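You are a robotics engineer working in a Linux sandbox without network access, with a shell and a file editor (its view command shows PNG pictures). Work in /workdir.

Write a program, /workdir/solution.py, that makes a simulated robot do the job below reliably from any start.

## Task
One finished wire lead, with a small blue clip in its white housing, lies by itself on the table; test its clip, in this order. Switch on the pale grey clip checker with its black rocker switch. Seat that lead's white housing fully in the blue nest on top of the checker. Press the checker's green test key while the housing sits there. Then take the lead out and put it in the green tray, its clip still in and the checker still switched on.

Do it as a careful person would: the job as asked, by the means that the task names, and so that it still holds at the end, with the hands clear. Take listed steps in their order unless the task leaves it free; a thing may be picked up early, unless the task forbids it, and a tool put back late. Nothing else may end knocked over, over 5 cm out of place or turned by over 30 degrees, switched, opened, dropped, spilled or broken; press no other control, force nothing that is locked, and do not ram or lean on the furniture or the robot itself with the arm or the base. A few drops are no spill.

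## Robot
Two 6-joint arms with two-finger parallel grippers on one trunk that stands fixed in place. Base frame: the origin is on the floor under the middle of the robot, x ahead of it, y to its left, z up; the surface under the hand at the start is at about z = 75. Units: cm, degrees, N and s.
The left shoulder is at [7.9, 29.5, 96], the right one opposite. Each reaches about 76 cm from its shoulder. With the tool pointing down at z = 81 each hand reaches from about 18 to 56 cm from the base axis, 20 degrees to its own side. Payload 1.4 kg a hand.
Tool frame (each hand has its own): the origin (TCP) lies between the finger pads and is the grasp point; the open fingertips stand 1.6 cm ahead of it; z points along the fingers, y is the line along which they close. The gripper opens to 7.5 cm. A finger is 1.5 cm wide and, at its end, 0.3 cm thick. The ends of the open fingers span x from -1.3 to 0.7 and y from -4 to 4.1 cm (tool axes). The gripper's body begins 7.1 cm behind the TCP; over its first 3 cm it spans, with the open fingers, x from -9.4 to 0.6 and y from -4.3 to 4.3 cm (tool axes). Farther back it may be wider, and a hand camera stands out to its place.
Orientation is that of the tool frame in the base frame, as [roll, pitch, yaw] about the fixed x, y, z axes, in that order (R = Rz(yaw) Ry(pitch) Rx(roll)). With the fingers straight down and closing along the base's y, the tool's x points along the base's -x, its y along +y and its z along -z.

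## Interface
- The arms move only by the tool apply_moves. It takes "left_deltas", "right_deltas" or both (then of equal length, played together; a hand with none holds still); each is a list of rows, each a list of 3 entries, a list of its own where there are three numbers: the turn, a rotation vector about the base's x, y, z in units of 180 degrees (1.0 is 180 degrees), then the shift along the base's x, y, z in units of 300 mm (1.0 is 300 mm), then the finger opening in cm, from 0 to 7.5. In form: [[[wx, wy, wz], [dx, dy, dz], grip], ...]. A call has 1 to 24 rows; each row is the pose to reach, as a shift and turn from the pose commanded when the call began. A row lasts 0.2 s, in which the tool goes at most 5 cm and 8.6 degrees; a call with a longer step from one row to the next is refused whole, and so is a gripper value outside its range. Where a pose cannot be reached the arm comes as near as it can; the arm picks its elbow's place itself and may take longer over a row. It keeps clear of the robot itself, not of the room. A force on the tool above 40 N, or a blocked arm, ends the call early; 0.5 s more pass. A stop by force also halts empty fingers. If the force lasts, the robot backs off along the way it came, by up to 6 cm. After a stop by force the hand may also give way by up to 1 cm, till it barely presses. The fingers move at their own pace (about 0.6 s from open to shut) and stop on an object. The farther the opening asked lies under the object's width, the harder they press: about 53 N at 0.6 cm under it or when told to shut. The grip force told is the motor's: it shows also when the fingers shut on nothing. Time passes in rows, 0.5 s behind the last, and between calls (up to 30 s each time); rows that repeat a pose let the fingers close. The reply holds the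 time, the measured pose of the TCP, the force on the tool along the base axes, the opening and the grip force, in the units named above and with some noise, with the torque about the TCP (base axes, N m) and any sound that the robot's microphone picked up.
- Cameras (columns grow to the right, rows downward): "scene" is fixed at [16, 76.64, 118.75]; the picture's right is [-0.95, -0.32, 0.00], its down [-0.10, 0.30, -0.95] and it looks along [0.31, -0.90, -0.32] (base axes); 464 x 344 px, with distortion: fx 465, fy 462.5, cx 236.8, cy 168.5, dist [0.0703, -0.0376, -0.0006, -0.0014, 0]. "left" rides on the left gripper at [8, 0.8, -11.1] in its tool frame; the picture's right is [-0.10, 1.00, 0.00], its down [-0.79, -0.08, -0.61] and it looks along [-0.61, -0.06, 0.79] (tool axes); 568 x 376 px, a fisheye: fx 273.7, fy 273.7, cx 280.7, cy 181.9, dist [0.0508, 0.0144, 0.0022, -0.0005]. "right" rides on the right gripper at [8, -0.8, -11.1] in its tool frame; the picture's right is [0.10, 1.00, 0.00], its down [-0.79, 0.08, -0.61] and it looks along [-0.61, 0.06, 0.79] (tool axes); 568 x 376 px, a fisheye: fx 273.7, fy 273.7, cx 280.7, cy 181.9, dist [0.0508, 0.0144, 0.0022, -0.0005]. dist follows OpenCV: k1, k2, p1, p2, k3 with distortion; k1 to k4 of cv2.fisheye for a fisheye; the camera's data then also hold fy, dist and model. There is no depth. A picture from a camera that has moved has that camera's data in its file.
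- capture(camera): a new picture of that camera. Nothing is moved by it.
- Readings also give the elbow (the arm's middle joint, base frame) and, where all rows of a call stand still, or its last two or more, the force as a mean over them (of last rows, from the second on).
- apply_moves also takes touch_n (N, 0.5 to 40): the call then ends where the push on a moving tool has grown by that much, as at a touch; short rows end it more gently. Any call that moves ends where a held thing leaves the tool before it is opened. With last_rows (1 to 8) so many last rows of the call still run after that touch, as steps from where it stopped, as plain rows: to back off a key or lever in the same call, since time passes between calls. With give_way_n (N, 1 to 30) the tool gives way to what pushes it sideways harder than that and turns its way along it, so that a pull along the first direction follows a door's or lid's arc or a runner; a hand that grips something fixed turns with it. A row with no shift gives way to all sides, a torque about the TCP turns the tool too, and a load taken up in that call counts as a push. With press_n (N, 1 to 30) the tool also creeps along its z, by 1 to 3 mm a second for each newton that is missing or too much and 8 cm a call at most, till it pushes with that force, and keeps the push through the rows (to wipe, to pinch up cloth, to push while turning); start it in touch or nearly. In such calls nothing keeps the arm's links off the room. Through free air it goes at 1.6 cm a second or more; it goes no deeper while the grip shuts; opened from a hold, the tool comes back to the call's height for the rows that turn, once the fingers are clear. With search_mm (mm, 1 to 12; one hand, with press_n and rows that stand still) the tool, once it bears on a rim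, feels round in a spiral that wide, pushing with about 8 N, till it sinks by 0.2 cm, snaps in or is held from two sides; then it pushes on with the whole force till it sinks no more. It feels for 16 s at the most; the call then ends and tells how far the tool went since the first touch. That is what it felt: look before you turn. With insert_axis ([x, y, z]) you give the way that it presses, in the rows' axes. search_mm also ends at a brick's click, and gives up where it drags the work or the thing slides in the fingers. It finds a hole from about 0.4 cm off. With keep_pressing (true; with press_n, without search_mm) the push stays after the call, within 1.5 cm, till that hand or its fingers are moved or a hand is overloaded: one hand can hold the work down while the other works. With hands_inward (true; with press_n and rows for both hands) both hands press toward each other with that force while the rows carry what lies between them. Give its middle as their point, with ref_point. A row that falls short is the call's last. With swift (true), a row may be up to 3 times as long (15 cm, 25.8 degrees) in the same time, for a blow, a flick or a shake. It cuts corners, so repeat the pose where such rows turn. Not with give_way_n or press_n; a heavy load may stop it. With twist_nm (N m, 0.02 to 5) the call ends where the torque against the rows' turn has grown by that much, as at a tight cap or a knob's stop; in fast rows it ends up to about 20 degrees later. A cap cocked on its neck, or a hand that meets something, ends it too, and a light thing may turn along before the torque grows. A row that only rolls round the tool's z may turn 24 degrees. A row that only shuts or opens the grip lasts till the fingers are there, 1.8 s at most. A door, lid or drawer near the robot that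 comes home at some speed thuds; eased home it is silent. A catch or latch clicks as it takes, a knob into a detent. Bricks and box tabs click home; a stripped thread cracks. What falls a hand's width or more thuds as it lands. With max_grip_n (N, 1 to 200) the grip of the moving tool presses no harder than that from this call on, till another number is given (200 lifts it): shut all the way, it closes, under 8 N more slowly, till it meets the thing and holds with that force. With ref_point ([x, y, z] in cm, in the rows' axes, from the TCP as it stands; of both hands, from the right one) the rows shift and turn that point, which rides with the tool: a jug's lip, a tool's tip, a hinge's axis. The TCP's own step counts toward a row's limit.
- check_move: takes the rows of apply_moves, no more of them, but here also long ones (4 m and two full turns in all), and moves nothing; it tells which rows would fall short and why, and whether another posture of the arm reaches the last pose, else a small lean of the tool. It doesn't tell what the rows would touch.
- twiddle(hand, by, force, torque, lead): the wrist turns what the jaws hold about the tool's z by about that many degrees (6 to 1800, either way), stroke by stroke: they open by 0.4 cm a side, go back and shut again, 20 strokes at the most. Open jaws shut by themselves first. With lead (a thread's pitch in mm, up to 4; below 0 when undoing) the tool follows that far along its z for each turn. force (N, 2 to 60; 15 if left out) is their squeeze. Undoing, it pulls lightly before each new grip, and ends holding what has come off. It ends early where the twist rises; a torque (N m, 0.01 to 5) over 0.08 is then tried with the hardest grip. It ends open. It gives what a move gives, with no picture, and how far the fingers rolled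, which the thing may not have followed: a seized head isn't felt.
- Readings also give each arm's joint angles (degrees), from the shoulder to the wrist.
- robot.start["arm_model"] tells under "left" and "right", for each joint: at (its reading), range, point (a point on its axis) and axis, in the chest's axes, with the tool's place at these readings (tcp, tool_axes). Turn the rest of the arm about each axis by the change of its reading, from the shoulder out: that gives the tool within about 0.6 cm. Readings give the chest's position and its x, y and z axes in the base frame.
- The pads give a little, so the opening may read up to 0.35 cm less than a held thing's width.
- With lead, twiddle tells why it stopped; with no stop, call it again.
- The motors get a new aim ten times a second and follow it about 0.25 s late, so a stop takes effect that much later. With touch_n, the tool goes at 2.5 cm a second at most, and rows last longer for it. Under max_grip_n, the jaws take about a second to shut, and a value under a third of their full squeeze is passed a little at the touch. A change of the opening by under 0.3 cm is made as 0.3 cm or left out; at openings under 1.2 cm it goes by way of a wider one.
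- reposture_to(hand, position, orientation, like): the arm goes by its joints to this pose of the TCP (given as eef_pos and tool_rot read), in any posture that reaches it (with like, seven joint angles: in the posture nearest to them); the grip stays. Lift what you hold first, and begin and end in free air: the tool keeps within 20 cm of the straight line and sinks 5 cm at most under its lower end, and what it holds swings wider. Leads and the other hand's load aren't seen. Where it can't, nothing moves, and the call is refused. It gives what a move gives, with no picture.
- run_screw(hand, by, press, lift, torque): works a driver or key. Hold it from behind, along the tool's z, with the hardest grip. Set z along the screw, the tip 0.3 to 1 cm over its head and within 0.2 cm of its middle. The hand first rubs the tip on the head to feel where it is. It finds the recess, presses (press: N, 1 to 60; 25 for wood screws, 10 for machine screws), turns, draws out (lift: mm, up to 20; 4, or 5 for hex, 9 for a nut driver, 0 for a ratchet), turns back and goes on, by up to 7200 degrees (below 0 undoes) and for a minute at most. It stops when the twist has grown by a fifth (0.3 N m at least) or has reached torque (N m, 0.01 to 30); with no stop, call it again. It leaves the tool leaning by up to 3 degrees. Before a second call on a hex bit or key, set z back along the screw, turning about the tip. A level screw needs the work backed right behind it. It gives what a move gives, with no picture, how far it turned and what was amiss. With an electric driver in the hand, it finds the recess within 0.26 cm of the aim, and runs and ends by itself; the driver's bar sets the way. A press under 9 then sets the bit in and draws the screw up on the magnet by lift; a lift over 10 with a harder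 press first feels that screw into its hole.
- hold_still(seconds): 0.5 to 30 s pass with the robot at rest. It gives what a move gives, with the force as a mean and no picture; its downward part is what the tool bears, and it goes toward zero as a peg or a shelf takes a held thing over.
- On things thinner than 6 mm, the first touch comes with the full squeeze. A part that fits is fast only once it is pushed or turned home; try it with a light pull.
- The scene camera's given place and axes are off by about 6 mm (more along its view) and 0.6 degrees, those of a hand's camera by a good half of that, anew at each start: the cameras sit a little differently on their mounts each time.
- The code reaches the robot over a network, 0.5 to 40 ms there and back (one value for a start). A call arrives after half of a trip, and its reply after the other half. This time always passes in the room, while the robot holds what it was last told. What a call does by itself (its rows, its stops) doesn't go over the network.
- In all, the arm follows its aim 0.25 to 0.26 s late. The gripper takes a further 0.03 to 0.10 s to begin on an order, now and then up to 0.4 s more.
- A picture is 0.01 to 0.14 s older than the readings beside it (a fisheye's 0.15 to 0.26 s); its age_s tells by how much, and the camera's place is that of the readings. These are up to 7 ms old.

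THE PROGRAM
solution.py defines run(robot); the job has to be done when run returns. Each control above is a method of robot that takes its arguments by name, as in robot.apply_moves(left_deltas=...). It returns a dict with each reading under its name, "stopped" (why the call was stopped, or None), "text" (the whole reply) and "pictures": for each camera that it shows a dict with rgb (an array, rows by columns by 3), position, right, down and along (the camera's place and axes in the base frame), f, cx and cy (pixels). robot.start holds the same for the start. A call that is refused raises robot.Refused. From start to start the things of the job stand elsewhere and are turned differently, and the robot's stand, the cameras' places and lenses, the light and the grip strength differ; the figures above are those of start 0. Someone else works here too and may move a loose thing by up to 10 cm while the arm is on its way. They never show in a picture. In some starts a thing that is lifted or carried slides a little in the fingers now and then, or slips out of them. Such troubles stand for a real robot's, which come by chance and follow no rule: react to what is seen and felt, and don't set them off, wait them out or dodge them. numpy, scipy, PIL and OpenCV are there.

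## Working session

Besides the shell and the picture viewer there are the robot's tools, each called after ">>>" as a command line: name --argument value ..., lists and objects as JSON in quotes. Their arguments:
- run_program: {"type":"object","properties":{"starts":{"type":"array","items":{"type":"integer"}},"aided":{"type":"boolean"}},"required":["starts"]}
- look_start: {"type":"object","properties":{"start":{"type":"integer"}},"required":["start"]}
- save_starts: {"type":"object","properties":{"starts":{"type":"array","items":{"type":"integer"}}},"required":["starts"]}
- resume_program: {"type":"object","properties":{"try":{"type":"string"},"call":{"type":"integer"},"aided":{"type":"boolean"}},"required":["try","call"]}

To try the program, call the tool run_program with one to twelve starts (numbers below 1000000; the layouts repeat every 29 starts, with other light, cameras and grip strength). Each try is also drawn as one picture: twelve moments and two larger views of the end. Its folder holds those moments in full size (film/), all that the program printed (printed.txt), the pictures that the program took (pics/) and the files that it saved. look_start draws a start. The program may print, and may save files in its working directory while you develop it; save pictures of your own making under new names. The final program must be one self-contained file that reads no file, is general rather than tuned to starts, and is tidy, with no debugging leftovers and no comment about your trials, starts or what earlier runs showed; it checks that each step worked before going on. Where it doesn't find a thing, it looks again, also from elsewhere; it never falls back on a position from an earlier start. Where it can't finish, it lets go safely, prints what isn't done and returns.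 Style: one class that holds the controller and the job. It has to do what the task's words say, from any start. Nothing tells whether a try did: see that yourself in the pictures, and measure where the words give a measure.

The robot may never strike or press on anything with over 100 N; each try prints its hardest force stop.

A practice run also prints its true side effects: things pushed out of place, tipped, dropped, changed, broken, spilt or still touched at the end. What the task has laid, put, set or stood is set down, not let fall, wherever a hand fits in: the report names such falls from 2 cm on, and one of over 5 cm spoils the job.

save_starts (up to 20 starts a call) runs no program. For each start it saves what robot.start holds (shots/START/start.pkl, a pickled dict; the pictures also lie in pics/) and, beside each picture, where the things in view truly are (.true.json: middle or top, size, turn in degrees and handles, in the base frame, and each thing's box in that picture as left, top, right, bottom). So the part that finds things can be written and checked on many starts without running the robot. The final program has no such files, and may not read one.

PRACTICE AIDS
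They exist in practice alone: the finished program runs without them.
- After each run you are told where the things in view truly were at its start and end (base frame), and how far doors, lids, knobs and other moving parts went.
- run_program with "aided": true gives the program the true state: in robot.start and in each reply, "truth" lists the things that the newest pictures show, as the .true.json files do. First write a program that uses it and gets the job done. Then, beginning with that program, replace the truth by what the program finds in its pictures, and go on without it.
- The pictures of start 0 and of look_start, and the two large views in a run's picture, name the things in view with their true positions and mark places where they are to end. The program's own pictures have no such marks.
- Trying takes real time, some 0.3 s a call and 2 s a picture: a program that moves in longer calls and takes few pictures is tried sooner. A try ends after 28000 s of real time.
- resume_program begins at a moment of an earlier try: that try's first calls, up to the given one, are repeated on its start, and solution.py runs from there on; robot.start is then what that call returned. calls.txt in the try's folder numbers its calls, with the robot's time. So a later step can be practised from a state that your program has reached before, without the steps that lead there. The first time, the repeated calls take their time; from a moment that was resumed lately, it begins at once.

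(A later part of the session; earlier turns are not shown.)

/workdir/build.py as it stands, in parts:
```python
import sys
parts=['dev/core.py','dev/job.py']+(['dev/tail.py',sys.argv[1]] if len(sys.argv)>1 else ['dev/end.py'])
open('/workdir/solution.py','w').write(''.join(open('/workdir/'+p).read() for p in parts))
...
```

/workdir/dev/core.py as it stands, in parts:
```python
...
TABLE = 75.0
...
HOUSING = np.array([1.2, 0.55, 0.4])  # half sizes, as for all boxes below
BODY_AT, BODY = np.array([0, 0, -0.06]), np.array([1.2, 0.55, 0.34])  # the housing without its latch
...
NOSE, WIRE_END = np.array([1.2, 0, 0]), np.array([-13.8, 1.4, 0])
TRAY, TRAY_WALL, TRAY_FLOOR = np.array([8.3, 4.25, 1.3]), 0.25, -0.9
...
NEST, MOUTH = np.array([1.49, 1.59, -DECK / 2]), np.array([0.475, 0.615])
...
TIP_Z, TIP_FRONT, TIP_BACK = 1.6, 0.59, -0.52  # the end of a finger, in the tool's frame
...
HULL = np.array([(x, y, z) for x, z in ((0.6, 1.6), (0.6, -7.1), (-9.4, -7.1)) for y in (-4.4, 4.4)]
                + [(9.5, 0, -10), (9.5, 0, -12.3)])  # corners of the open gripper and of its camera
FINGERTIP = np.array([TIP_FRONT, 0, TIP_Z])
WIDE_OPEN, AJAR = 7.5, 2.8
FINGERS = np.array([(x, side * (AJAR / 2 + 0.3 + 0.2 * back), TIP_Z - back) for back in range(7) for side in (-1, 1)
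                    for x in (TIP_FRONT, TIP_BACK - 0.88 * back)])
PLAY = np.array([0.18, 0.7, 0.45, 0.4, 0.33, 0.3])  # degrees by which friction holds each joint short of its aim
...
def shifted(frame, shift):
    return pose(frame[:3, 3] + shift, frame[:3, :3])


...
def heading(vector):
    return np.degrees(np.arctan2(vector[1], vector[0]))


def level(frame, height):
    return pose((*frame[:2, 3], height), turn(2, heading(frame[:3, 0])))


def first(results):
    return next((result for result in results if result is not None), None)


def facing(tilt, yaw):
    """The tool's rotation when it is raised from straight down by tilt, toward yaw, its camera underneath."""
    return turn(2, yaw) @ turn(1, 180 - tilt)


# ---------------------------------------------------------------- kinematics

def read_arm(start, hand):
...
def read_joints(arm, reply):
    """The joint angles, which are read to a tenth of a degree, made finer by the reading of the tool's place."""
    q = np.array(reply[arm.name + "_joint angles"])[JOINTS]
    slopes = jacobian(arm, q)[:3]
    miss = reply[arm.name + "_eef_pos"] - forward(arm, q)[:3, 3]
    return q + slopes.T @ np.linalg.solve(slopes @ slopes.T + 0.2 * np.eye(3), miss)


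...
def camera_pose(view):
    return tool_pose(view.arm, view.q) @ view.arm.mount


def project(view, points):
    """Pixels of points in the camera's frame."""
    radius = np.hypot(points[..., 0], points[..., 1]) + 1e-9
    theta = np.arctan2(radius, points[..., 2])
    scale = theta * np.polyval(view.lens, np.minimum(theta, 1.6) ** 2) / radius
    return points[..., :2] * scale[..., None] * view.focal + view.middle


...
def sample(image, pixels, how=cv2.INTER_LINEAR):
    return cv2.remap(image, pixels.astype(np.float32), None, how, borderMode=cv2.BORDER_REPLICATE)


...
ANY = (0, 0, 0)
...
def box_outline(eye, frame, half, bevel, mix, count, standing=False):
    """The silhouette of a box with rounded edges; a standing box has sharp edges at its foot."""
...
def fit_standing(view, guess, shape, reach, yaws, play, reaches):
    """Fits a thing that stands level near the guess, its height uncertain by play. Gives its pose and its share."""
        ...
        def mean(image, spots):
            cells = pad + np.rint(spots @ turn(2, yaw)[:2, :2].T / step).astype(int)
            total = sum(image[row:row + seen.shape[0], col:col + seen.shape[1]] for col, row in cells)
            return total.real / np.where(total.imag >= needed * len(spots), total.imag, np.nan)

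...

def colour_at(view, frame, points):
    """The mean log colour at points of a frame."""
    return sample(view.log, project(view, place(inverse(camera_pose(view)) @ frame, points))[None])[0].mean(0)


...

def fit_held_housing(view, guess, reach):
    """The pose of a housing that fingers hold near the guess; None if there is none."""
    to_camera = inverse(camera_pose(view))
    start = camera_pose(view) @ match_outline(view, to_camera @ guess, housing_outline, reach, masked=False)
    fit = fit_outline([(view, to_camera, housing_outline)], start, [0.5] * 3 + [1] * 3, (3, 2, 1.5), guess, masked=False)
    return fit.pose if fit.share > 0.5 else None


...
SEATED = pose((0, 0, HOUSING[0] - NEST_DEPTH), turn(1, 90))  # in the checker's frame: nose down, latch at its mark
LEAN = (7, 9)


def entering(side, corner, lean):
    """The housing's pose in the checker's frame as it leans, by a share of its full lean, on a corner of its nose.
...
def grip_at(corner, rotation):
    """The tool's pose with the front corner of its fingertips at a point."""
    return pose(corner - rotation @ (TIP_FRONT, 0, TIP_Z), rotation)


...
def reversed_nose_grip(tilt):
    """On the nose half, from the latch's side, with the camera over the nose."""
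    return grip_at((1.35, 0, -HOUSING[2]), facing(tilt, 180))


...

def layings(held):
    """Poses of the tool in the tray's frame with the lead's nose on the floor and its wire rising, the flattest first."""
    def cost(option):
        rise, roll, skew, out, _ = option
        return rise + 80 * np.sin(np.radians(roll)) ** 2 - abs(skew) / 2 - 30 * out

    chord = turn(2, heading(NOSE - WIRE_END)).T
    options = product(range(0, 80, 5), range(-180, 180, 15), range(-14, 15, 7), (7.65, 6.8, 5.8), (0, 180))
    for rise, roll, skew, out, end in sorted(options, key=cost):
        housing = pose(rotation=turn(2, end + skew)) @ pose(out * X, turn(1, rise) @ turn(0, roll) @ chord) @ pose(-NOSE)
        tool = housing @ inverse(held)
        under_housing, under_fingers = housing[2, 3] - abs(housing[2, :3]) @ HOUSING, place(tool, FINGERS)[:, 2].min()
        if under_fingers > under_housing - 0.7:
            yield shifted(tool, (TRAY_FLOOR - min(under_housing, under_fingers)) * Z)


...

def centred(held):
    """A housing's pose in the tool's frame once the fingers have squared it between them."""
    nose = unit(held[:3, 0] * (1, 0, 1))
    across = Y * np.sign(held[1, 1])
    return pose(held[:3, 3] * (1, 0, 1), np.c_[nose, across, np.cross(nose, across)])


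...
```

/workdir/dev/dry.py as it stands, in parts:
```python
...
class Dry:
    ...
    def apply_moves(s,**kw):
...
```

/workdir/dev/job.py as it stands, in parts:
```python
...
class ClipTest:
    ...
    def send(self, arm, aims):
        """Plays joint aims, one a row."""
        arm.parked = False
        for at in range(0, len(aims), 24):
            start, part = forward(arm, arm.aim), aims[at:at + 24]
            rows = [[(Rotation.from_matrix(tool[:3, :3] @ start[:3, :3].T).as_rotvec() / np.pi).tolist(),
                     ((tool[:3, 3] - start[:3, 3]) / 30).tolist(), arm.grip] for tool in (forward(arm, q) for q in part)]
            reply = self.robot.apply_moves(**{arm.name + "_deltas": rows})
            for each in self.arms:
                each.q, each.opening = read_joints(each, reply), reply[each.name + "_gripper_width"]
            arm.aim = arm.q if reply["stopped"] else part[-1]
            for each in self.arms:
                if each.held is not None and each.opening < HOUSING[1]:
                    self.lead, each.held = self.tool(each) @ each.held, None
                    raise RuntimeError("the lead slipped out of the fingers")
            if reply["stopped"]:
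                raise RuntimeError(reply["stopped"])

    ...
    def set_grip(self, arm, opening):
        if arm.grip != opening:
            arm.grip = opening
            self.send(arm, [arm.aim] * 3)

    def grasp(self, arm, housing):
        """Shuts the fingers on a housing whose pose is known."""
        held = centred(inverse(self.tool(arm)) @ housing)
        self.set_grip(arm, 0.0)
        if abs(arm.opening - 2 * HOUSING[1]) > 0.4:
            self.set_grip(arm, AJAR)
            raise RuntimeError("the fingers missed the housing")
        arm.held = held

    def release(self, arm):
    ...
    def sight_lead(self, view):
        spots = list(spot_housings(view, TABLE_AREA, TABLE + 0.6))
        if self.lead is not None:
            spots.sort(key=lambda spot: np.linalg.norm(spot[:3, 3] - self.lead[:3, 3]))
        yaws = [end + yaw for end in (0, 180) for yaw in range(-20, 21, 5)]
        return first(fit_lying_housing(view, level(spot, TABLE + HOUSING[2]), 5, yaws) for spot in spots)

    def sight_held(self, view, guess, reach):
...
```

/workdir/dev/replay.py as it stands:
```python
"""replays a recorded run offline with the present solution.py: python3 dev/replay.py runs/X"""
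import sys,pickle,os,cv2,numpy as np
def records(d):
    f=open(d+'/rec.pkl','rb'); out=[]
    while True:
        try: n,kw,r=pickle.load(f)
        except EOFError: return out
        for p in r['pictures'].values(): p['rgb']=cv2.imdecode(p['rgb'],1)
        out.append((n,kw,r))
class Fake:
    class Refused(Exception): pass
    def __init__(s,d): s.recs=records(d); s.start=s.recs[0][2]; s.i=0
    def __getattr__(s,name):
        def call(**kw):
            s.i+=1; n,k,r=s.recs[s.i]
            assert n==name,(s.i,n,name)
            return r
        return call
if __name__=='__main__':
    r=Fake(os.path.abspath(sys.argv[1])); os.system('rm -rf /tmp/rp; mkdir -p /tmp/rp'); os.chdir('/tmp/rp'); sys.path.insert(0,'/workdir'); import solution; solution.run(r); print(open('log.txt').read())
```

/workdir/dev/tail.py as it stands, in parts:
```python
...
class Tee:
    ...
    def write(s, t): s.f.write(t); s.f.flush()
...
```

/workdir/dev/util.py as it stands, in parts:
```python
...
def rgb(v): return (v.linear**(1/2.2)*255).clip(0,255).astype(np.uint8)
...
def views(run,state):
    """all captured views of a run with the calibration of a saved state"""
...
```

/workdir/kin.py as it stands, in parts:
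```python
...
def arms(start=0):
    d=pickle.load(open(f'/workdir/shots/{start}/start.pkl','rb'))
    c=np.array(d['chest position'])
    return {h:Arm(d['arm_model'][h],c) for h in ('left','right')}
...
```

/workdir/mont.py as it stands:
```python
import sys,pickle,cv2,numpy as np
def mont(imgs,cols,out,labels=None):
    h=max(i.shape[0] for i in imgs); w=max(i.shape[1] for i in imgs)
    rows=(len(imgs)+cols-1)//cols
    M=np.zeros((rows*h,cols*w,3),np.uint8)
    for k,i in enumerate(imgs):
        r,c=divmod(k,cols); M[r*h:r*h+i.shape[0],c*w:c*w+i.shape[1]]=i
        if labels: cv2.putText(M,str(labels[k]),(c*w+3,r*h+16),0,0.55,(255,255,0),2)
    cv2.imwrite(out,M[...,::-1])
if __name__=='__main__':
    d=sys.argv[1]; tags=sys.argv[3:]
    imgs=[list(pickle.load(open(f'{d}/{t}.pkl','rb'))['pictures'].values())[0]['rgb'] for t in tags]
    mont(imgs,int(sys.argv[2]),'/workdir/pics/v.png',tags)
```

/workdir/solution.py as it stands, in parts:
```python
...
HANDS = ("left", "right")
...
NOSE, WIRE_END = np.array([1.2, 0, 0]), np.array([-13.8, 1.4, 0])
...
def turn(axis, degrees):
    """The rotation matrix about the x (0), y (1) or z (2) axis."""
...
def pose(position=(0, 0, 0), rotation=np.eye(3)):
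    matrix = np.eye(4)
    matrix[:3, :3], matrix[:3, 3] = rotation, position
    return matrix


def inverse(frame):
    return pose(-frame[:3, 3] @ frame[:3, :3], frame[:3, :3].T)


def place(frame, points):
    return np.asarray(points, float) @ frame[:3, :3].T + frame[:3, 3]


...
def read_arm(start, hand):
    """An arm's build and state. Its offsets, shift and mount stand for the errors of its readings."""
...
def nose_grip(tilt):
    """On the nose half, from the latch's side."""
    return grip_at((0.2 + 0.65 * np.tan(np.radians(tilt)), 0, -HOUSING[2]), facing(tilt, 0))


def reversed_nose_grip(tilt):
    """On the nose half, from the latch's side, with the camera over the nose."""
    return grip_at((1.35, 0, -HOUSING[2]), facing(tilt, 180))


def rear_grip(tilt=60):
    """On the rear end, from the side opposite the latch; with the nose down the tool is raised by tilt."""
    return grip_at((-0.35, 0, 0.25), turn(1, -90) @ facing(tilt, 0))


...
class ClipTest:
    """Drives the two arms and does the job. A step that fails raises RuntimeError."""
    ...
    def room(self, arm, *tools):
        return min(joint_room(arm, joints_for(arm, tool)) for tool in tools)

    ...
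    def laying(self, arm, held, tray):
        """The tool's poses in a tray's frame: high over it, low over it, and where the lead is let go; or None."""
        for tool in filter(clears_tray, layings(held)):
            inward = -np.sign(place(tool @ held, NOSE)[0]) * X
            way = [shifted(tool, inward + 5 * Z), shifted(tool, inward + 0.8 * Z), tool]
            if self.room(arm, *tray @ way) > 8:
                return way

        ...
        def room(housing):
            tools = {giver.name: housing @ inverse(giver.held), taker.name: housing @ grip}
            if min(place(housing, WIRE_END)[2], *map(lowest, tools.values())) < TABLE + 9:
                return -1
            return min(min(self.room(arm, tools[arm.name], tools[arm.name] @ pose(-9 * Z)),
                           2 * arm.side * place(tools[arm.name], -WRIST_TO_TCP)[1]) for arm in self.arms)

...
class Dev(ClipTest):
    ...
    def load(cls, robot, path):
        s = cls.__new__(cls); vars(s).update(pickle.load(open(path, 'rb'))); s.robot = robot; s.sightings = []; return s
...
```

View /workdir/pics/p.png

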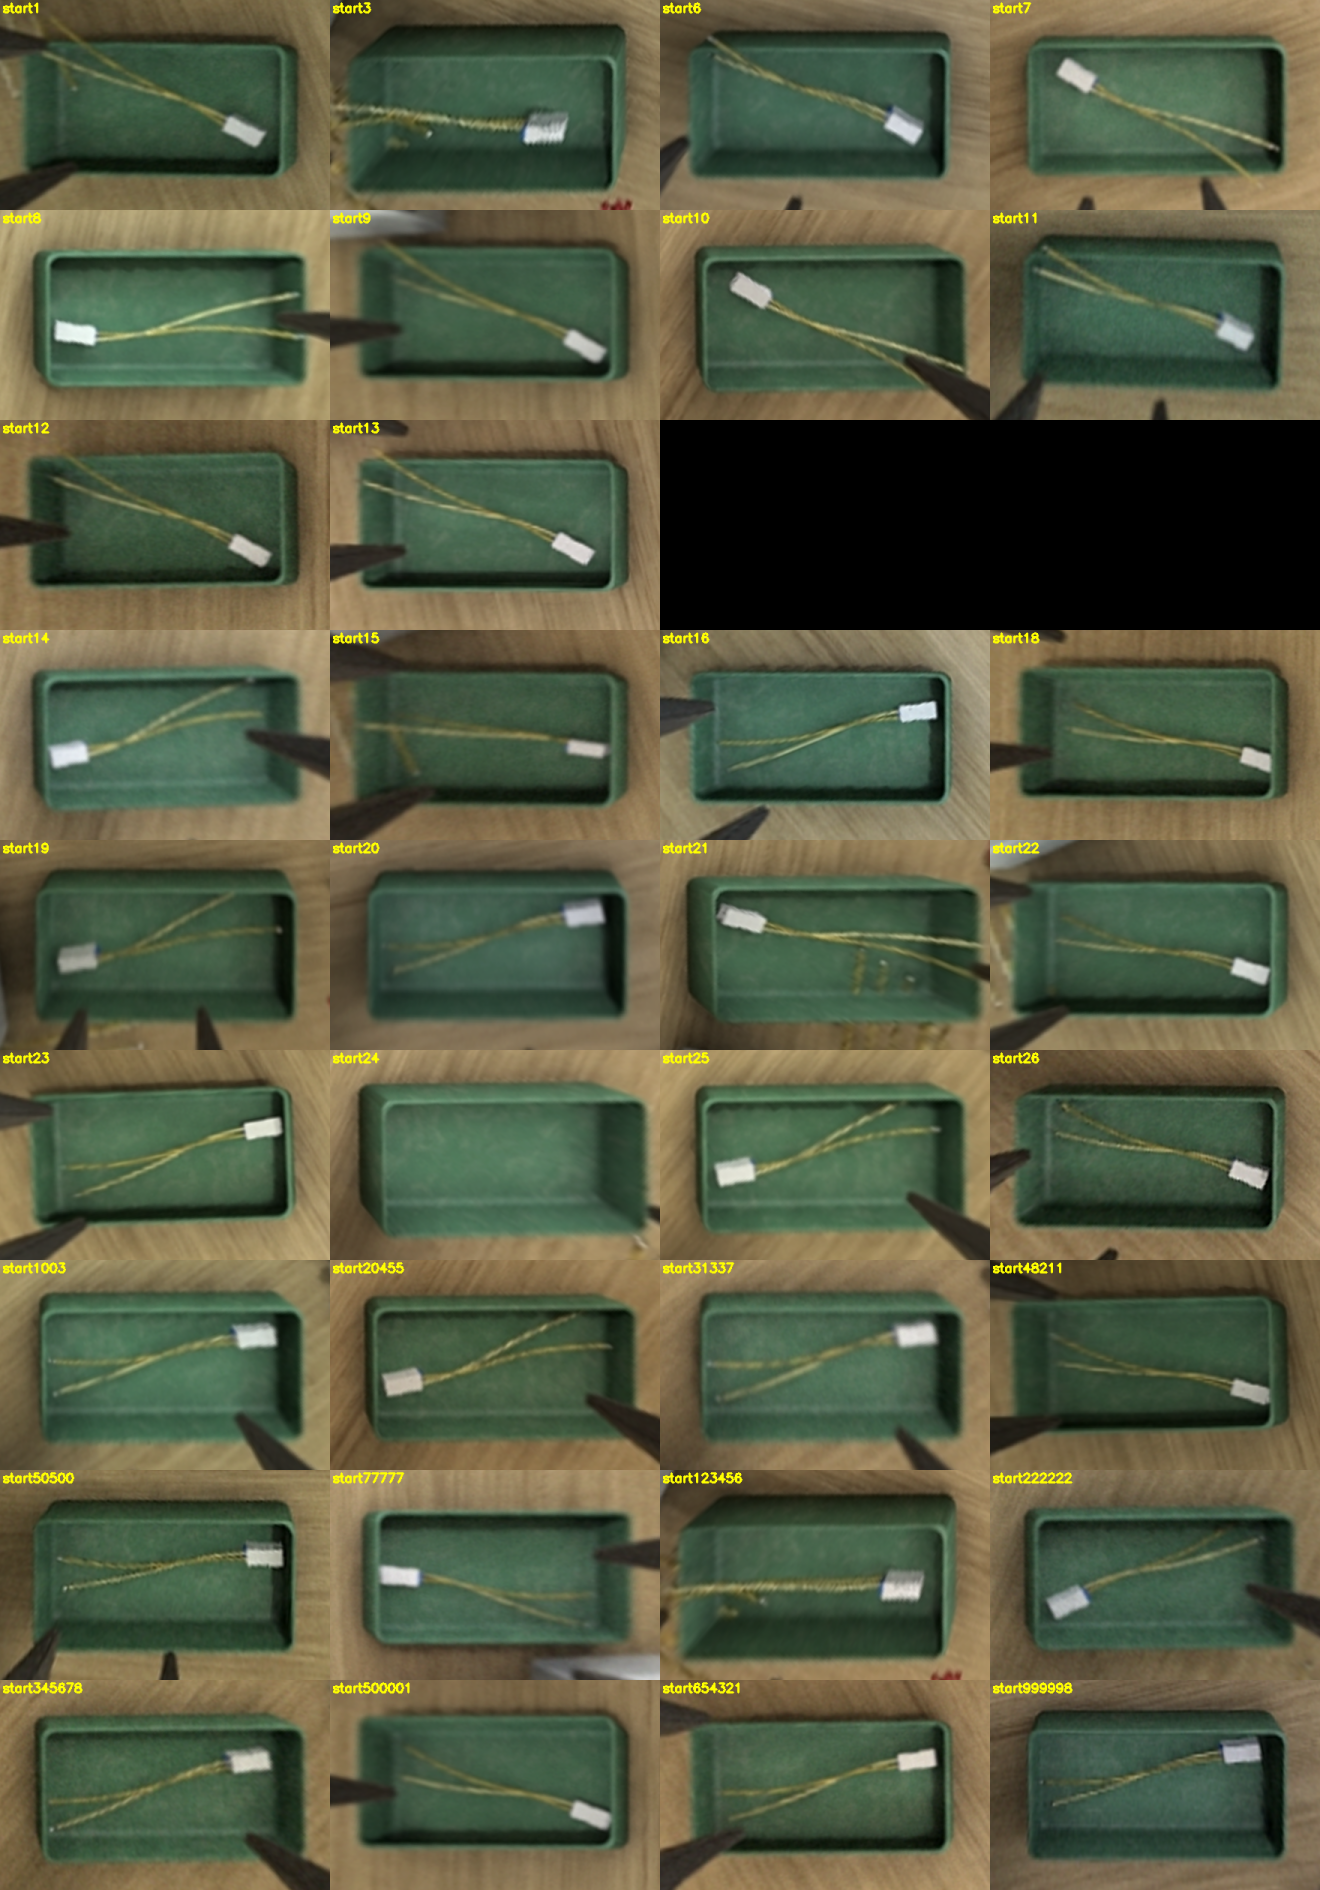

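```bash
cd /workdir && cat > dev/t_plan2.py <<'E'
import sys,pickle,time; sys.path.insert(0,'/workdir'); import os; os.chdir('/tmp')
from solution import *
lay=pickle.load(open('/workdir/dev/layouts.pkl','rb'))
def desc(w,held):
    if not w: return None
    h=w[-1]@held; n=place(h,NOSE)
    return f'rise {np.degrees(np.arcsin(-h[2,0])):.0f} roll {np.degrees(np.arctan2(h[2,1],h[2,2])):.0f} nose {n[0]:.1f},{n[1]:.1f}'
for s in map(int,sys.argv[1:]):
    c,t,yaw=lay[s]
    st=pickle.load(open(f'/workdir/shots/{s}/start.pkl','rb'))
    j=ClipTest.__new__(ClipTest); j.arms=[read_arm(st,h) for h in HANDS]; j.tested=False
    j.checker=pose(c+(23.5,7.7,5.3)); j.tray=pose(t,turn(2,yaw)); j.lead=pose(c)
    print(s,t,yaw)
    for n,g in dict(R=rear_grip(),N8=reversed_nose_grip(8),N25=reversed_nose_grip(25),N40=reversed_nose_grip(40),F10=nose_grip(10),F30=nose_grip(30)).items():
        print('  ',n,[desc(j.laying(a,inverse(g),j.tray),inverse(g)) for a in j.arms])
E
python3 dev/t_plan2.py 0 3 21 15 22; grep -h "laying\|PUT_IN\|HAND_OVER" runs/020_start123456/log.txt runs/019_start21/log.txt runs/019_start15/log.txt | cut -c1-200
```

```text
0 [63.0, 17.2, 76.4] 17.0
   R ['rise 50 roll 174 nose -7.4,1.9', None]
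   N8 ['rise -1 roll 15 nose -6.8,0.0', None]
   N25 ['rise 0 roll 0 nose -5.8,0.7', None]
   N40 [None, None]
   F10 [None, None]
   F30 ['rise 3 roll -30 nose 6.8,0.0', None]
3 [67.6, 10.5, 76.4] -66.0
   R ['rise 58 roll 157 nose -7.6,-0.9', None]
   N8 ['rise 3 roll -30 nose -6.7,0.8', None]
   N25 ['rise 6 roll -14 nose -5.8,0.7', None]
   N40 [None, None]
   F10 [None, None]
   F30 [None, None]
21 [63.5, 7.2, 76.4] -167.0
   R ['rise 60 roll 171 nose 7.4,-1.9', 'rise 69 roll 166 nose 7.6,0.9']
   N8 ['rise -3 roll 30 nose 5.6,1.4', 'rise 28 roll -28 nose 5.8,-0.7']
   N25 ['rise 5 roll 0 nose 5.8,-0.7', 'rise 11 roll -14 nose 5.8,-0.7']
   N40 [None, None]
   F10 [None, None]
   F30 [None, None]
15 [55.3, 12.0, 76.4] -22.0
   R ['rise 35 roll 176 nose -7.4,1.9', 'rise 19 roll -136 nose 7.4,1.9']
   N8 ['rise -0 roll -0 nose -6.7,0.8', 'rise 3 roll -30 nose -6.7,0.8']
   N25 ['rise 0 roll 0 nose -5.8,0.7', None]
   N40 [None, None]
   F10 [None, None]
   F30 ['rise 0 roll 0 nose 6.7,-0.8', None]
22 [58.6, 16.9, 76.3] -24.0
   R ['rise 40 roll 176 nose -7.4,1.9', None]
   N8 ['rise -0 roll -0 nose -6.7,0.8', None]
   N25 ['rise 0 roll 0 nose -5.8,0.7', None]
   N40 [None, None]
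   F10 [None, None]
   F30 ['rise 0 roll 0 nose 6.7,-0.8', None]
[93 167s f36] HAND_OVER {'power'} 
[139 232s f46]   laying False
[154 260s f48] HAND_OVER {'power', 'pass'} 
[154 260s f48] PUT_IN_TRAY {'power', 'pass'} 
[158 272s f49]   laying [ 6.54 -0.18  1.41] [149.7   9.8  -6.6]
[167 288s f51] PUT_IN_TRAY {'power', 'pass'} 
[70 147s f27] HAND_OVER {'power'} ([37.1, -0.2, 90.8], -158.0, 20, None)
[116 209s f37]   laying [-6.56  1.34  2.41] [175.2  24.7 160.9]
[125 222s f39] PUT_IN_TRAY {'pass', 'power'} ([58.1, 7.6, 76.0], -91.0, 84, None)
[72 152s f31] HAND_OVER {'power'} ([41.6, 0.4, 100.7], -159.0, 59, None)
[118 214s f41]   laying [ 5.48 -1.09  1.73] [177.3  -0.3 -18.6]
[121 218s f42]   laying [ 5.48 -1.09  1.73] [177.3  -0.3 -18.6]
[129 230s f44] PUT_IN_TRAY {'power', 'pass'} ([49.9, 14.9, 76.0], 148.0, 92, None)
```

```bash
cd /workdir && cat > dev/t_plan3.py <<'E'
import sys,pickle,time; sys.path.insert(0,'/workdir'); import os; os.chdir('/tmp')
from solution import *
from multiprocessing import Pool
lay=pickle.load(open('/workdir/dev/layouts.pkl','rb'))
def opts(held):
    chord = turn(2, heading(NOSE - WIRE_END)).T
    for rise, roll, skew, out, end in product(range(-5, 65, 5), list(range(-45, 46, 15))+list(range(135,226,15)), range(-21, 22, 7), (7.65, 7.25, 6.8), (0, 180)):
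        housing = pose(rotation=turn(2, end + skew)) @ pose(out * X, turn(1, rise) @ turn(0, roll) @ chord) @ pose(-NOSE)
        tool = housing @ inverse(held)
        uh, uf = housing[2, 3] - abs(housing[2, :3]) @ HOUSING, place(tool, FINGERS)[:, 2].min()
        if uf > uh - 0.7: yield (rise,roll,skew,out,end),shifted(tool, (TRAY_FLOOR - min(uh, uf)) * Z)
def clears(tool):
    fingers = place(tool, FINGERS)
    inside = np.all(abs(fingers[:, :2]) < TRAY[:2] - TRAY_WALL - (0,0.4), axis=1)
    return np.all(inside | (fingers[:, 2] > TRAY[2] + 0.5)) and place(tool, HULL[2:])[:, 2].min() > TRAY[2] + 1.5
def one(s):
    c,t,yaw=lay[s]; out=[f'{s} {t} {yaw}']
    st=pickle.load(open(f'/workdir/shots/{s}/start.pkl','rb'))
    j=ClipTest.__new__(ClipTest); j.arms=[read_arm(st,h) for h in HANDS]; tray=pose(t,turn(2,yaw))
    for n,g in dict(R=rear_grip(),N8=reversed_nose_grip(8),N0=grip_at((1.15,0,-.4),facing(0,180)),N15=grip_at((1.0,0,-.4),facing(15,180))).items():
      for a in j.arms[:1]:
        held=inverse(g); good=[]
        for o,tool in opts(held):
            if not clears(tool): continue
            inward = -np.sign(place(tool @ held, NOSE)[0]) * X
            r=[round(j.room(a,tray@w)) for w in (shifted(tool, inward + 5 * Z), shifted(tool, inward + 0.8 * Z), tool)]
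            if min(r)>4: good.append((max(o[0],0)+80*np.sin(np.radians(o[1]))**2-abs(o[2])/2-30*o[3],o,r))
        good.sort(); out.append(f'   {n} {a.name} '+' '.join(f'{g[1]}{g[2]}' for g in good[:3]))
    return '\n'.join(out)
print('\n'.join(Pool(8).map(one,list(map(int,sys.argv[1:])))))
E
python3 dev/t_plan3.py 0 3 21 15 22; grep -n "def joint_room" -A6 dev/core.py | head -3; python3 - <<'E'
import pickle
st=pickle.load(open('/workdir/shots/0/start.pkl','rb')); print(st['arm_model']['left']['range'])
E
```

```text
0 [63.0, 17.2, 76.4] 17.0
   R left (50, 180, -14, 7.65, 180)[14, 17, 20] (45, 195, -14, 7.65, 180)[11, 14, 17] (45, 195, 14, 7.65, 180)[8, 12, 15]
   N8 left (0, 15, -7, 7.65, 180)[11, 13, 17] (5, 0, -7, 7.25, 180)[6, 10, 14] (0, 15, -7, 7.25, 180)[9, 12, 16]
   N0 left (5, 15, 0, 7.65, 180)[6, 10, 14] (15, 0, -7, 7.65, 180)[12, 15, 18] (5, 15, 14, 7.25, 180)[9, 12, 15]
   N15 left (0, 0, -7, 7.65, 180)[10, 13, 16] (-5, 15, -7, 7.65, 180)[13, 15, 18] (0, 0, -7, 7.25, 180)[9, 12, 15]
3 [67.6, 10.5, 76.4] -66.0
   R left (20, 225, 7, 7.65, 0)[6, 6, 6] (55, 165, 7, 7.65, 180)[5, 9, 12] (30, 135, -21, 7.65, 180)[8, 10, 13]
   N8 left (0, -30, -7, 7.25, 180)[10, 12, 15] (0, -30, 0, 7.25, 180)[8, 11, 14] (5, -30, -7, 7.25, 180)[15, 16, 19]
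   N0 left (10, -30, -7, 7.65, 180)[10, 12, 15] (10, -30, 0, 7.65, 180)[8, 10, 14] (15, -30, -7, 7.65, 180)[14, 16, 18]
   N15 left (-5, -30, 0, 7.65, 180)[13, 15, 17] (0, -30, 0, 7.65, 180)[17, 19, 21] (-5, -30, -7, 7.25, 180)[13, 15, 17]
21 [63.5, 7.2, 76.4] -167.0
   R left (55, 180, -14, 7.65, 0)[7, 11, 14] (50, 195, -14, 7.65, 0)[5, 9, 13] (60, 180, -14, 7.65, 0)[16, 18, 21]
   N8 left (15, 0, -7, 6.8, 0)[5, 9, 13] (-5, 30, 14, 6.8, 0)[13, 15, 18] (10, 15, 0, 6.8, 0)[12, 14, 17]
   N0 left (0, 30, 14, 7.25, 0)[9, 11, 15] (5, 30, 0, 7.65, 0)[7, 10, 14] (10, 30, 0, 7.65, 0)[14, 16, 19]
   N15 left (0, 15, 0, 7.25, 0)[7, 10, 14] (10, 0, -7, 7.25, 0)[9, 12, 15] (0, 30, 0, 7.25, 0)[20, 22, 24]
15 [55.3, 12.0, 76.4] -22.0
   R left (30, 180, -14, 7.65, 180)[5, 9, 14] (35, 180, -14, 7.65, 180)[15, 17, 20] (35, 180, 14, 7.65, 180)[11, 15, 18]
   N8 left (-5, 0, -7, 7.65, 180)[16, 18, 21] (-5, -15, -7, 7.65, 180)[19, 21, 23] (-5, 15, -7, 7.65, 180)[11, 14, 17]
   N0 left (0, 0, -7, 7.65, 180)[10, 13, 17] (0, 0, 7, 7.65, 180)[11, 14, 17] (-5, -15, -14, 7.65, 180)[8, 11, 15]
   N15 left (-5, 0, -7, 7.65, 180)[23, 25, 28] (0, 0, -7, 7.65, 180)[28, 30, 32] (-5, 0, 0, 7.65, 180)[24, 25, 28]
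22 [58.6, 16.9, 76.3] -24.0
   R left (35, 180, -14, 7.65, 180)[8, 11, 15] (35, 180, -7, 7.65, 180)[7, 11, 15] (35, 180, 7, 7.65, 180)[6, 10, 14]
   N8 left (-5, 0, -7, 7.65, 180)[9, 12, 16] (-5, -15, -7, 7.65, 180)[16, 18, 21] (0, 15, -7, 7.65, 180)[7, 10, 14]
   N0 left (0, -15, -14, 7.65, 180)[12, 15, 18] (5, 0, -7, 7.65, 180)[11, 14, 17] (0, -15, -7, 7.65, 180)[10, 13, 16]
   N15 left (-5, 0, -7, 7.65, 180)[18, 21, 23] (0, 0, -7, 7.65, 180)[24, 26, 28] (-5, 0, 0, 7.65, 180)[19, 21, 24]
179:def joint_room(arm, q):
180-    """Degrees left to the nearest joint limit or to a stretched elbow; below zero where q cannot be taken."""
181-    if np.isnan(q).any():
[[-148.0, 173.0], [-88.0, 118.0], [0.0, 0.0], [2.0, 175.0], [-88.0, 88.0], [2.0, 178.0], [-118.0, 118.0]]
```

```bash
cd /workdir && grep -h "grasped" runs/01[89]_*/log.txt runs/02*/log.txt | awk '{print $6}' | sort -n | uniq -c | tr '\n' ' '; echo; cat > dev/t_nest.py <<'E'
import sys,glob,re; sys.path.insert(0,'/workdir/dev')
from util import *
from multiprocessing import Pool
def col(view,frame,points): return sample(view.log, project(view, place(inverse(camera_pose(view)) @ frame, points))[None])[0].mean(0)
def one(d):
    log=open(d+'/log.txt').read().splitlines(); st,V=views(d,sorted(glob.glob(d+'/state_*'))[-1]); out=[]; state='start'; k=0
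    for l in log:
        m=re.match(r'\[(\d+) .*?\] ([A-Z_]+)',l)
        if m: state=m[2]; k=0
        m=re.match(r'\[(\d+) .*  checker \[(.*?)\] \[(.*?)\]',l)
        if m and state in('SURVEY','TEST','SEAT','HAND_OVER'):
            c=pose(np.array(m[2].split(),float),Rotation.from_euler('xyz',np.array(m[3].split(),float),degrees=True).as_matrix()); v=V[int(m[1])]
            a=col(v,c,[(-0.4,y,0.35) for y in (-.2,0,.2)]); b=col(v,c,[(-1.49,y,-0.5) for y in (-.8,0,.8)])
            px=project(v,place(inverse(camera_pose(v))@c,[-.4,0,.35])); 
            out.append((state,k,a-b,cv2.resize(cv2.getRectSubPix(rgb(v),(130,130),tuple(map(float,px))),(130,130)))); k+=1
    return out
R=sum(Pool(8).map(one,sorted(glob.glob('/workdir/runs/01[89]_*')+glob.glob('/workdir/runs/020_*'))),[])
ims=[]
for key in sorted({r[:2] for r in R}):
    A=np.array([r[2] for r in R if r[:2]==key]); t=A@(1,0,-1)
    print(key,len(A),'red',np.percentile(A[:,0],(0,50,100)),'tint',np.percentile(t,(0,50,100))); ims+=[r[3] for r in R if r[:2]==key][:4]
mont(ims,12,'/workdir/pics/v.png')
E
python3 dev/t_nest.py
```

```text
      1 0.93       8 0.94      15 0.95      51 0.96      25 0.97       7 0.98      11 0.99 
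('HAND_OVER', 0) 34 red [-1.45 -1.15 -0.75] tint [-0.38 -0.21  0.  ]
('HAND_OVER', 1) 34 red [0.55 0.9  1.04] tint [-0.14 -0.01  0.12]
('SEAT', 0) 34 red [2.38 2.52 2.66] tint [0.86 0.92 0.96]
('SEAT', 1) 34 red [2.33 2.45 2.55] tint [0.83 0.91 0.96]
('SEAT', 2) 34 red [2.38 2.55 2.7 ] tint [0.85 0.92 0.96]
('SURVEY', 0) 34 red [0.74 0.97 1.49] tint [0.02 0.13 0.64]
('SURVEY', 1) 34 red [0.63 1.45 1.67] tint [0.4  0.58 1.45]
('SURVEY', 2) 34 red [0.67 0.85 1.57] tint [-0.    0.13  0.73]
('TEST', 0) 34 red [2.32 2.48 2.56] tint [0.82 0.9  0.96]
('TEST', 1) 34 red [1.4  1.98 2.53] tint [0.87 0.93 1.03]
```

View /workdir/pics/v.png

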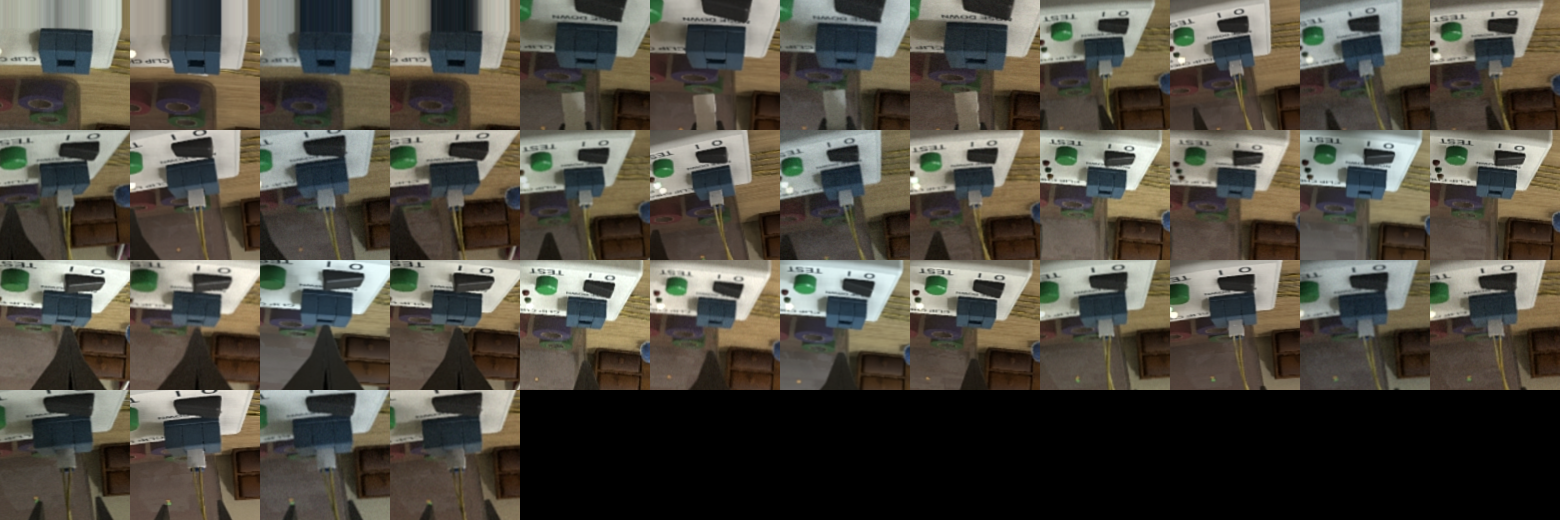

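```bash
cd /workdir && python3 - <<'E'
import re
p='dev/core.py'; s=open(p).read()
def rep(a,b,cnt=1):
    global s
    assert s.count(a)>=1,(a,s.count(a))
    s=s.replace(a,b)
old=s[s.index('def colour_at('):s.index('def fit_held_housing(')]
new='''def body_outline(eye):
    return box_outline(eye, np.eye(4), BODY, 0.02, ANY, 10)


def colours_at(view, frame, xs, ys, z):
    """The log colours on a level grid of a frame, a row for each y."""
    points = [[(x, y, z) for x in xs] for y in ys]
    return sample(view.log, project(view, place(inverse(camera_pose(view)) @ frame, points)))


def shows_clip(view, housing):
    """Whether a housing's rear end is bluer than its middle and its nose; from afar the clip blurs into the table."""
    ends = np.array([1.3, 1.45, 1.6, 1.75])
    rear, rest = ((colours_at(view, housing, xs, (-0.2, 0, 0.2), 0.2) @ (-1, 0, 1)).mean(0).max() for xs in (-ends, [0, *ends]))
    distance = np.linalg.norm(housing[:3, 3] - camera_pose(view)[:3, 3])
    return rear > rest + np.interp(distance, (20, 32), (0.9, 0.25))


def shows_wire(view, housing):
    """Whether a yellow streak leads away from a housing's rear end."""
    across = (colours_at(view, housing, np.linspace(-2, -3.2, 7), np.linspace(-0.9, 0.9, 13), -0.1) @ (0, 1, -1)).mean(1)
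    return across[3:-3].max() > max(across[0], across[-1]) + 0.1


def fit_lying_housing(view, guesses, height, reach, yaws):
    """The pose of the lead's housing near one of the guesses, its latch up or else down; None if there is none."""
    for shape, shows_rear, side in ((housing_outline, shows_clip, pose()), (body_outline, shows_wire, FLIP)):
        for guess in guesses:
            housing, share = fit_standing(view, level(guess, height + HOUSING[2]), shape, reach, yaws, 0.05, (3, 2, 1.5))
            if share > 0.35 and shows_rear(view, housing):
                return housing @ side


def nest_is_filled(view, checker):
    above, front = (colours_at(view, checker, [x], (-0.2, 0, 0.2), z)[..., 0].mean() for x, z in ((-0.4, 0.3), (-NEST[0], -0.5)))
    return above > front + 1.7


'''
rep(old,new)
rep('''def first(results):''','''def first(results):''')
rep('''    return turn(2, yaw) @ turn(1, 180 - tilt)
''','''    return turn(2, yaw) @ turn(1, 180 - tilt)


FLIP = pose(rotation=turn(0, 180))
''')
old=s[s.index('def layings('):s.index('def centred(')]
new='''def on_nose(held):
    return place(inverse(held), TIP_Z * Z)[0] > 0


def second_grip(held):
    """The grip for the other hand: on the half and from the side that the first hand leaves free."""
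    grip = rear_grip() if on_nose(held) else reversed_nose_grip(NOSE_TILT)
    return grip if grip[2, 2] * held[2, 2] < 0 else FLIP @ grip


def layings(held):
    """Costs and poses of the tool, in a tray's frame, with the lead's nose on the floor; the cheapest come first.

    The wire best falls inside from a lead that is let go flat, unrolled, along the diagonal and close to the wall."""
    def cost(option):
        rise, roll, skew, gap, _ = option
        return rise + 80 * np.sin(np.radians(roll)) ** 2 + (14 - abs(skew)) / 2 + 50 * (gap - 0.4)

    chord = turn(2, heading(NOSE - WIRE_END)).T
    options = product(range(0, 80, 5), range(-180, 180, 15), range(-14, 15, 7), (0.4, 0.8, 1.25, 2.25), (0, 180))
    for option in sorted(options, key=cost):
        rise, roll, skew, gap, end = option
        nose = pose((TRAY[0] - TRAY_WALL - gap) * X, turn(1, rise) @ turn(0, roll) @ chord)
        housing = pose(rotation=turn(2, end + skew)) @ nose @ pose(-NOSE)
        tool = housing @ inverse(held)
        under_housing, under_fingers = housing[2, 3] - abs(housing[2, :3]) @ HOUSING, place(tool, FINGERS)[:, 2].min()
        if under_fingers > under_housing - 0.7:
            yield cost(option), shifted(tool, (TRAY_FLOOR - min(under_housing, under_fingers)) * Z)


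def clears_tray(tool):
    """Whether a gripper, given in the tray's frame, keeps off the tray's rim and sides; it may graze an end wall."""
    fingers = place(tool, FINGERS)
    inside = np.all(abs(fingers[:, :2]) < TRAY[:2] - TRAY_WALL + (0.2, -0.4), axis=1)
    return np.all(inside | (fingers[:, 2] > TRAY[2] + 0.5)) and place(tool, HULL[2:])[:, 2].min() > TRAY[2] + 1.5


'''
rep(old,new)
rep('LEAN = (7, 9)\n','LEAN = (7, 9)\nNOSE_TILT = 15\nEASY_LAYING = 40\n')
rep('grip_at((1.35, 0, -HOUSING[2]), facing(tilt, 180))','grip_at((1.25, 0, -HOUSING[2]), facing(tilt, 180))')
rep('WIDE_OPEN, AJAR = 7.5, 2.8\n','WIDE_OPEN, AJAR = 7.5, 2.8\nEMPTY, EDGEWISE, OVERFULL = 0.35, 0.8, 1.5  # openings that tell what shut fingers hold\n')
open(p,'w').write(s)

p='dev/job.py'; s=open(p).read()
rep('''            reply = self.robot.apply_moves(**{arm.name + "_deltas": rows})
            for each in self.arms:
                each.q, each.opening = read_joints(each, reply), reply[each.name + "_gripper_width"]
            arm.aim = arm.q if reply["stopped"] else part[-1]
            for each in self.arms:
                if each.held is not None and each.opening < HOUSING[1]:
                    self.lead, each.held = self.tool(each) @ each.held, None
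                    raise RuntimeError("the lead slipped out of the fingers")
            if reply["stopped"]:
''','''            holding = [each for each in self.arms if each.held is not None and each.opening > EMPTY]
            reply = self.robot.apply_moves(**{arm.name + "_deltas": rows})
            for each in self.arms:
                each.q, each.opening = read_joints(each, reply), reply[each.name + "_gripper_width"]
            arm.aim = arm.q if reply["stopped"] else part[-1]
            if any(each.opening < EMPTY for each in holding):
                raise RuntimeError("the housing slipped out of the fingers")
            if reply["stopped"]:
''')
rep('''        if abs(arm.opening - 2 * HOUSING[1]) > 0.4:
            self.set_grip(arm, AJAR)
            raise RuntimeError("the fingers missed the housing")
        arm.held = held
''','''        if not EMPTY < arm.opening < OVERFULL:
            self.set_grip(arm, AJAR)
            raise RuntimeError("the fingers missed the housing")
        arm.held = held if arm.opening > EDGEWISE else held @ pose(rotation=turn(0, 90))
''')
rep('''        return first(fit_lying_housing(view, level(spot, TABLE + HOUSING[2]), 5, yaws) for spot in spots)
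''','''        return fit_lying_housing(view, ends, TABLE, 5, range(-40, 41, 5))
''')
rep('''        yaws = [end + yaw for end in (0, 180) for yaw in range(-20, 21, 5)]
''','''        ends = [spot @ pose(rotation=turn(2, end)) for spot in spots for end in (0, 180)]
''')
open(p,'w').write(s)
E
sed -i 's/^    for n,g in dict(R=.*$/    for n,g in dict(R=rear_grip(),N8=grip_at((1.35,0,-.4),facing(8,180)),N15=reversed_nose_grip(15),N20=grip_at((1.2,0,-.4),facing(20,180))).items():/' dev/t_plan2.py; echo ok
```

```text
ok
```

```bash
cd /workdir && sed -i 's/(-0.4,y,0.35)/(-0.4,y,0.2)/' dev/t_nest.py && python3 dev/t_nest.py
```

```text
('HAND_OVER', 0) 34 red [-1.91 -1.5  -1.2 ] tint [-0.36 -0.1   0.2 ]
('HAND_OVER', 1) 34 red [-1.1  -0.62 -0.14] tint [-0.24 -0.13 -0.01]
('SEAT', 0) 34 red [2.35 2.46 2.58] tint [0.83 0.89 0.93]
('SEAT', 1) 34 red [2.24 2.37 2.51] tint [0.82 0.89 0.94]
('SEAT', 2) 34 red [2.31 2.49 2.62] tint [0.84 0.9  0.93]
('SURVEY', 0) 34 red [-0.55 -0.18  0.57] tint [-0.14 -0.04  0.17]
('SURVEY', 1) 34 red [0.41 0.8  1.35] tint [0.07 0.19 0.64]
('SURVEY', 2) 34 red [-0.54 -0.21  0.64] tint [-0.17 -0.05  0.2 ]
('TEST', 0) 34 red [2.21 2.38 2.47] tint [0.81 0.88 0.94]
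('TEST', 1) 34 red [1.19 1.96 2.4 ] tint [0.81 0.89 0.99]
```

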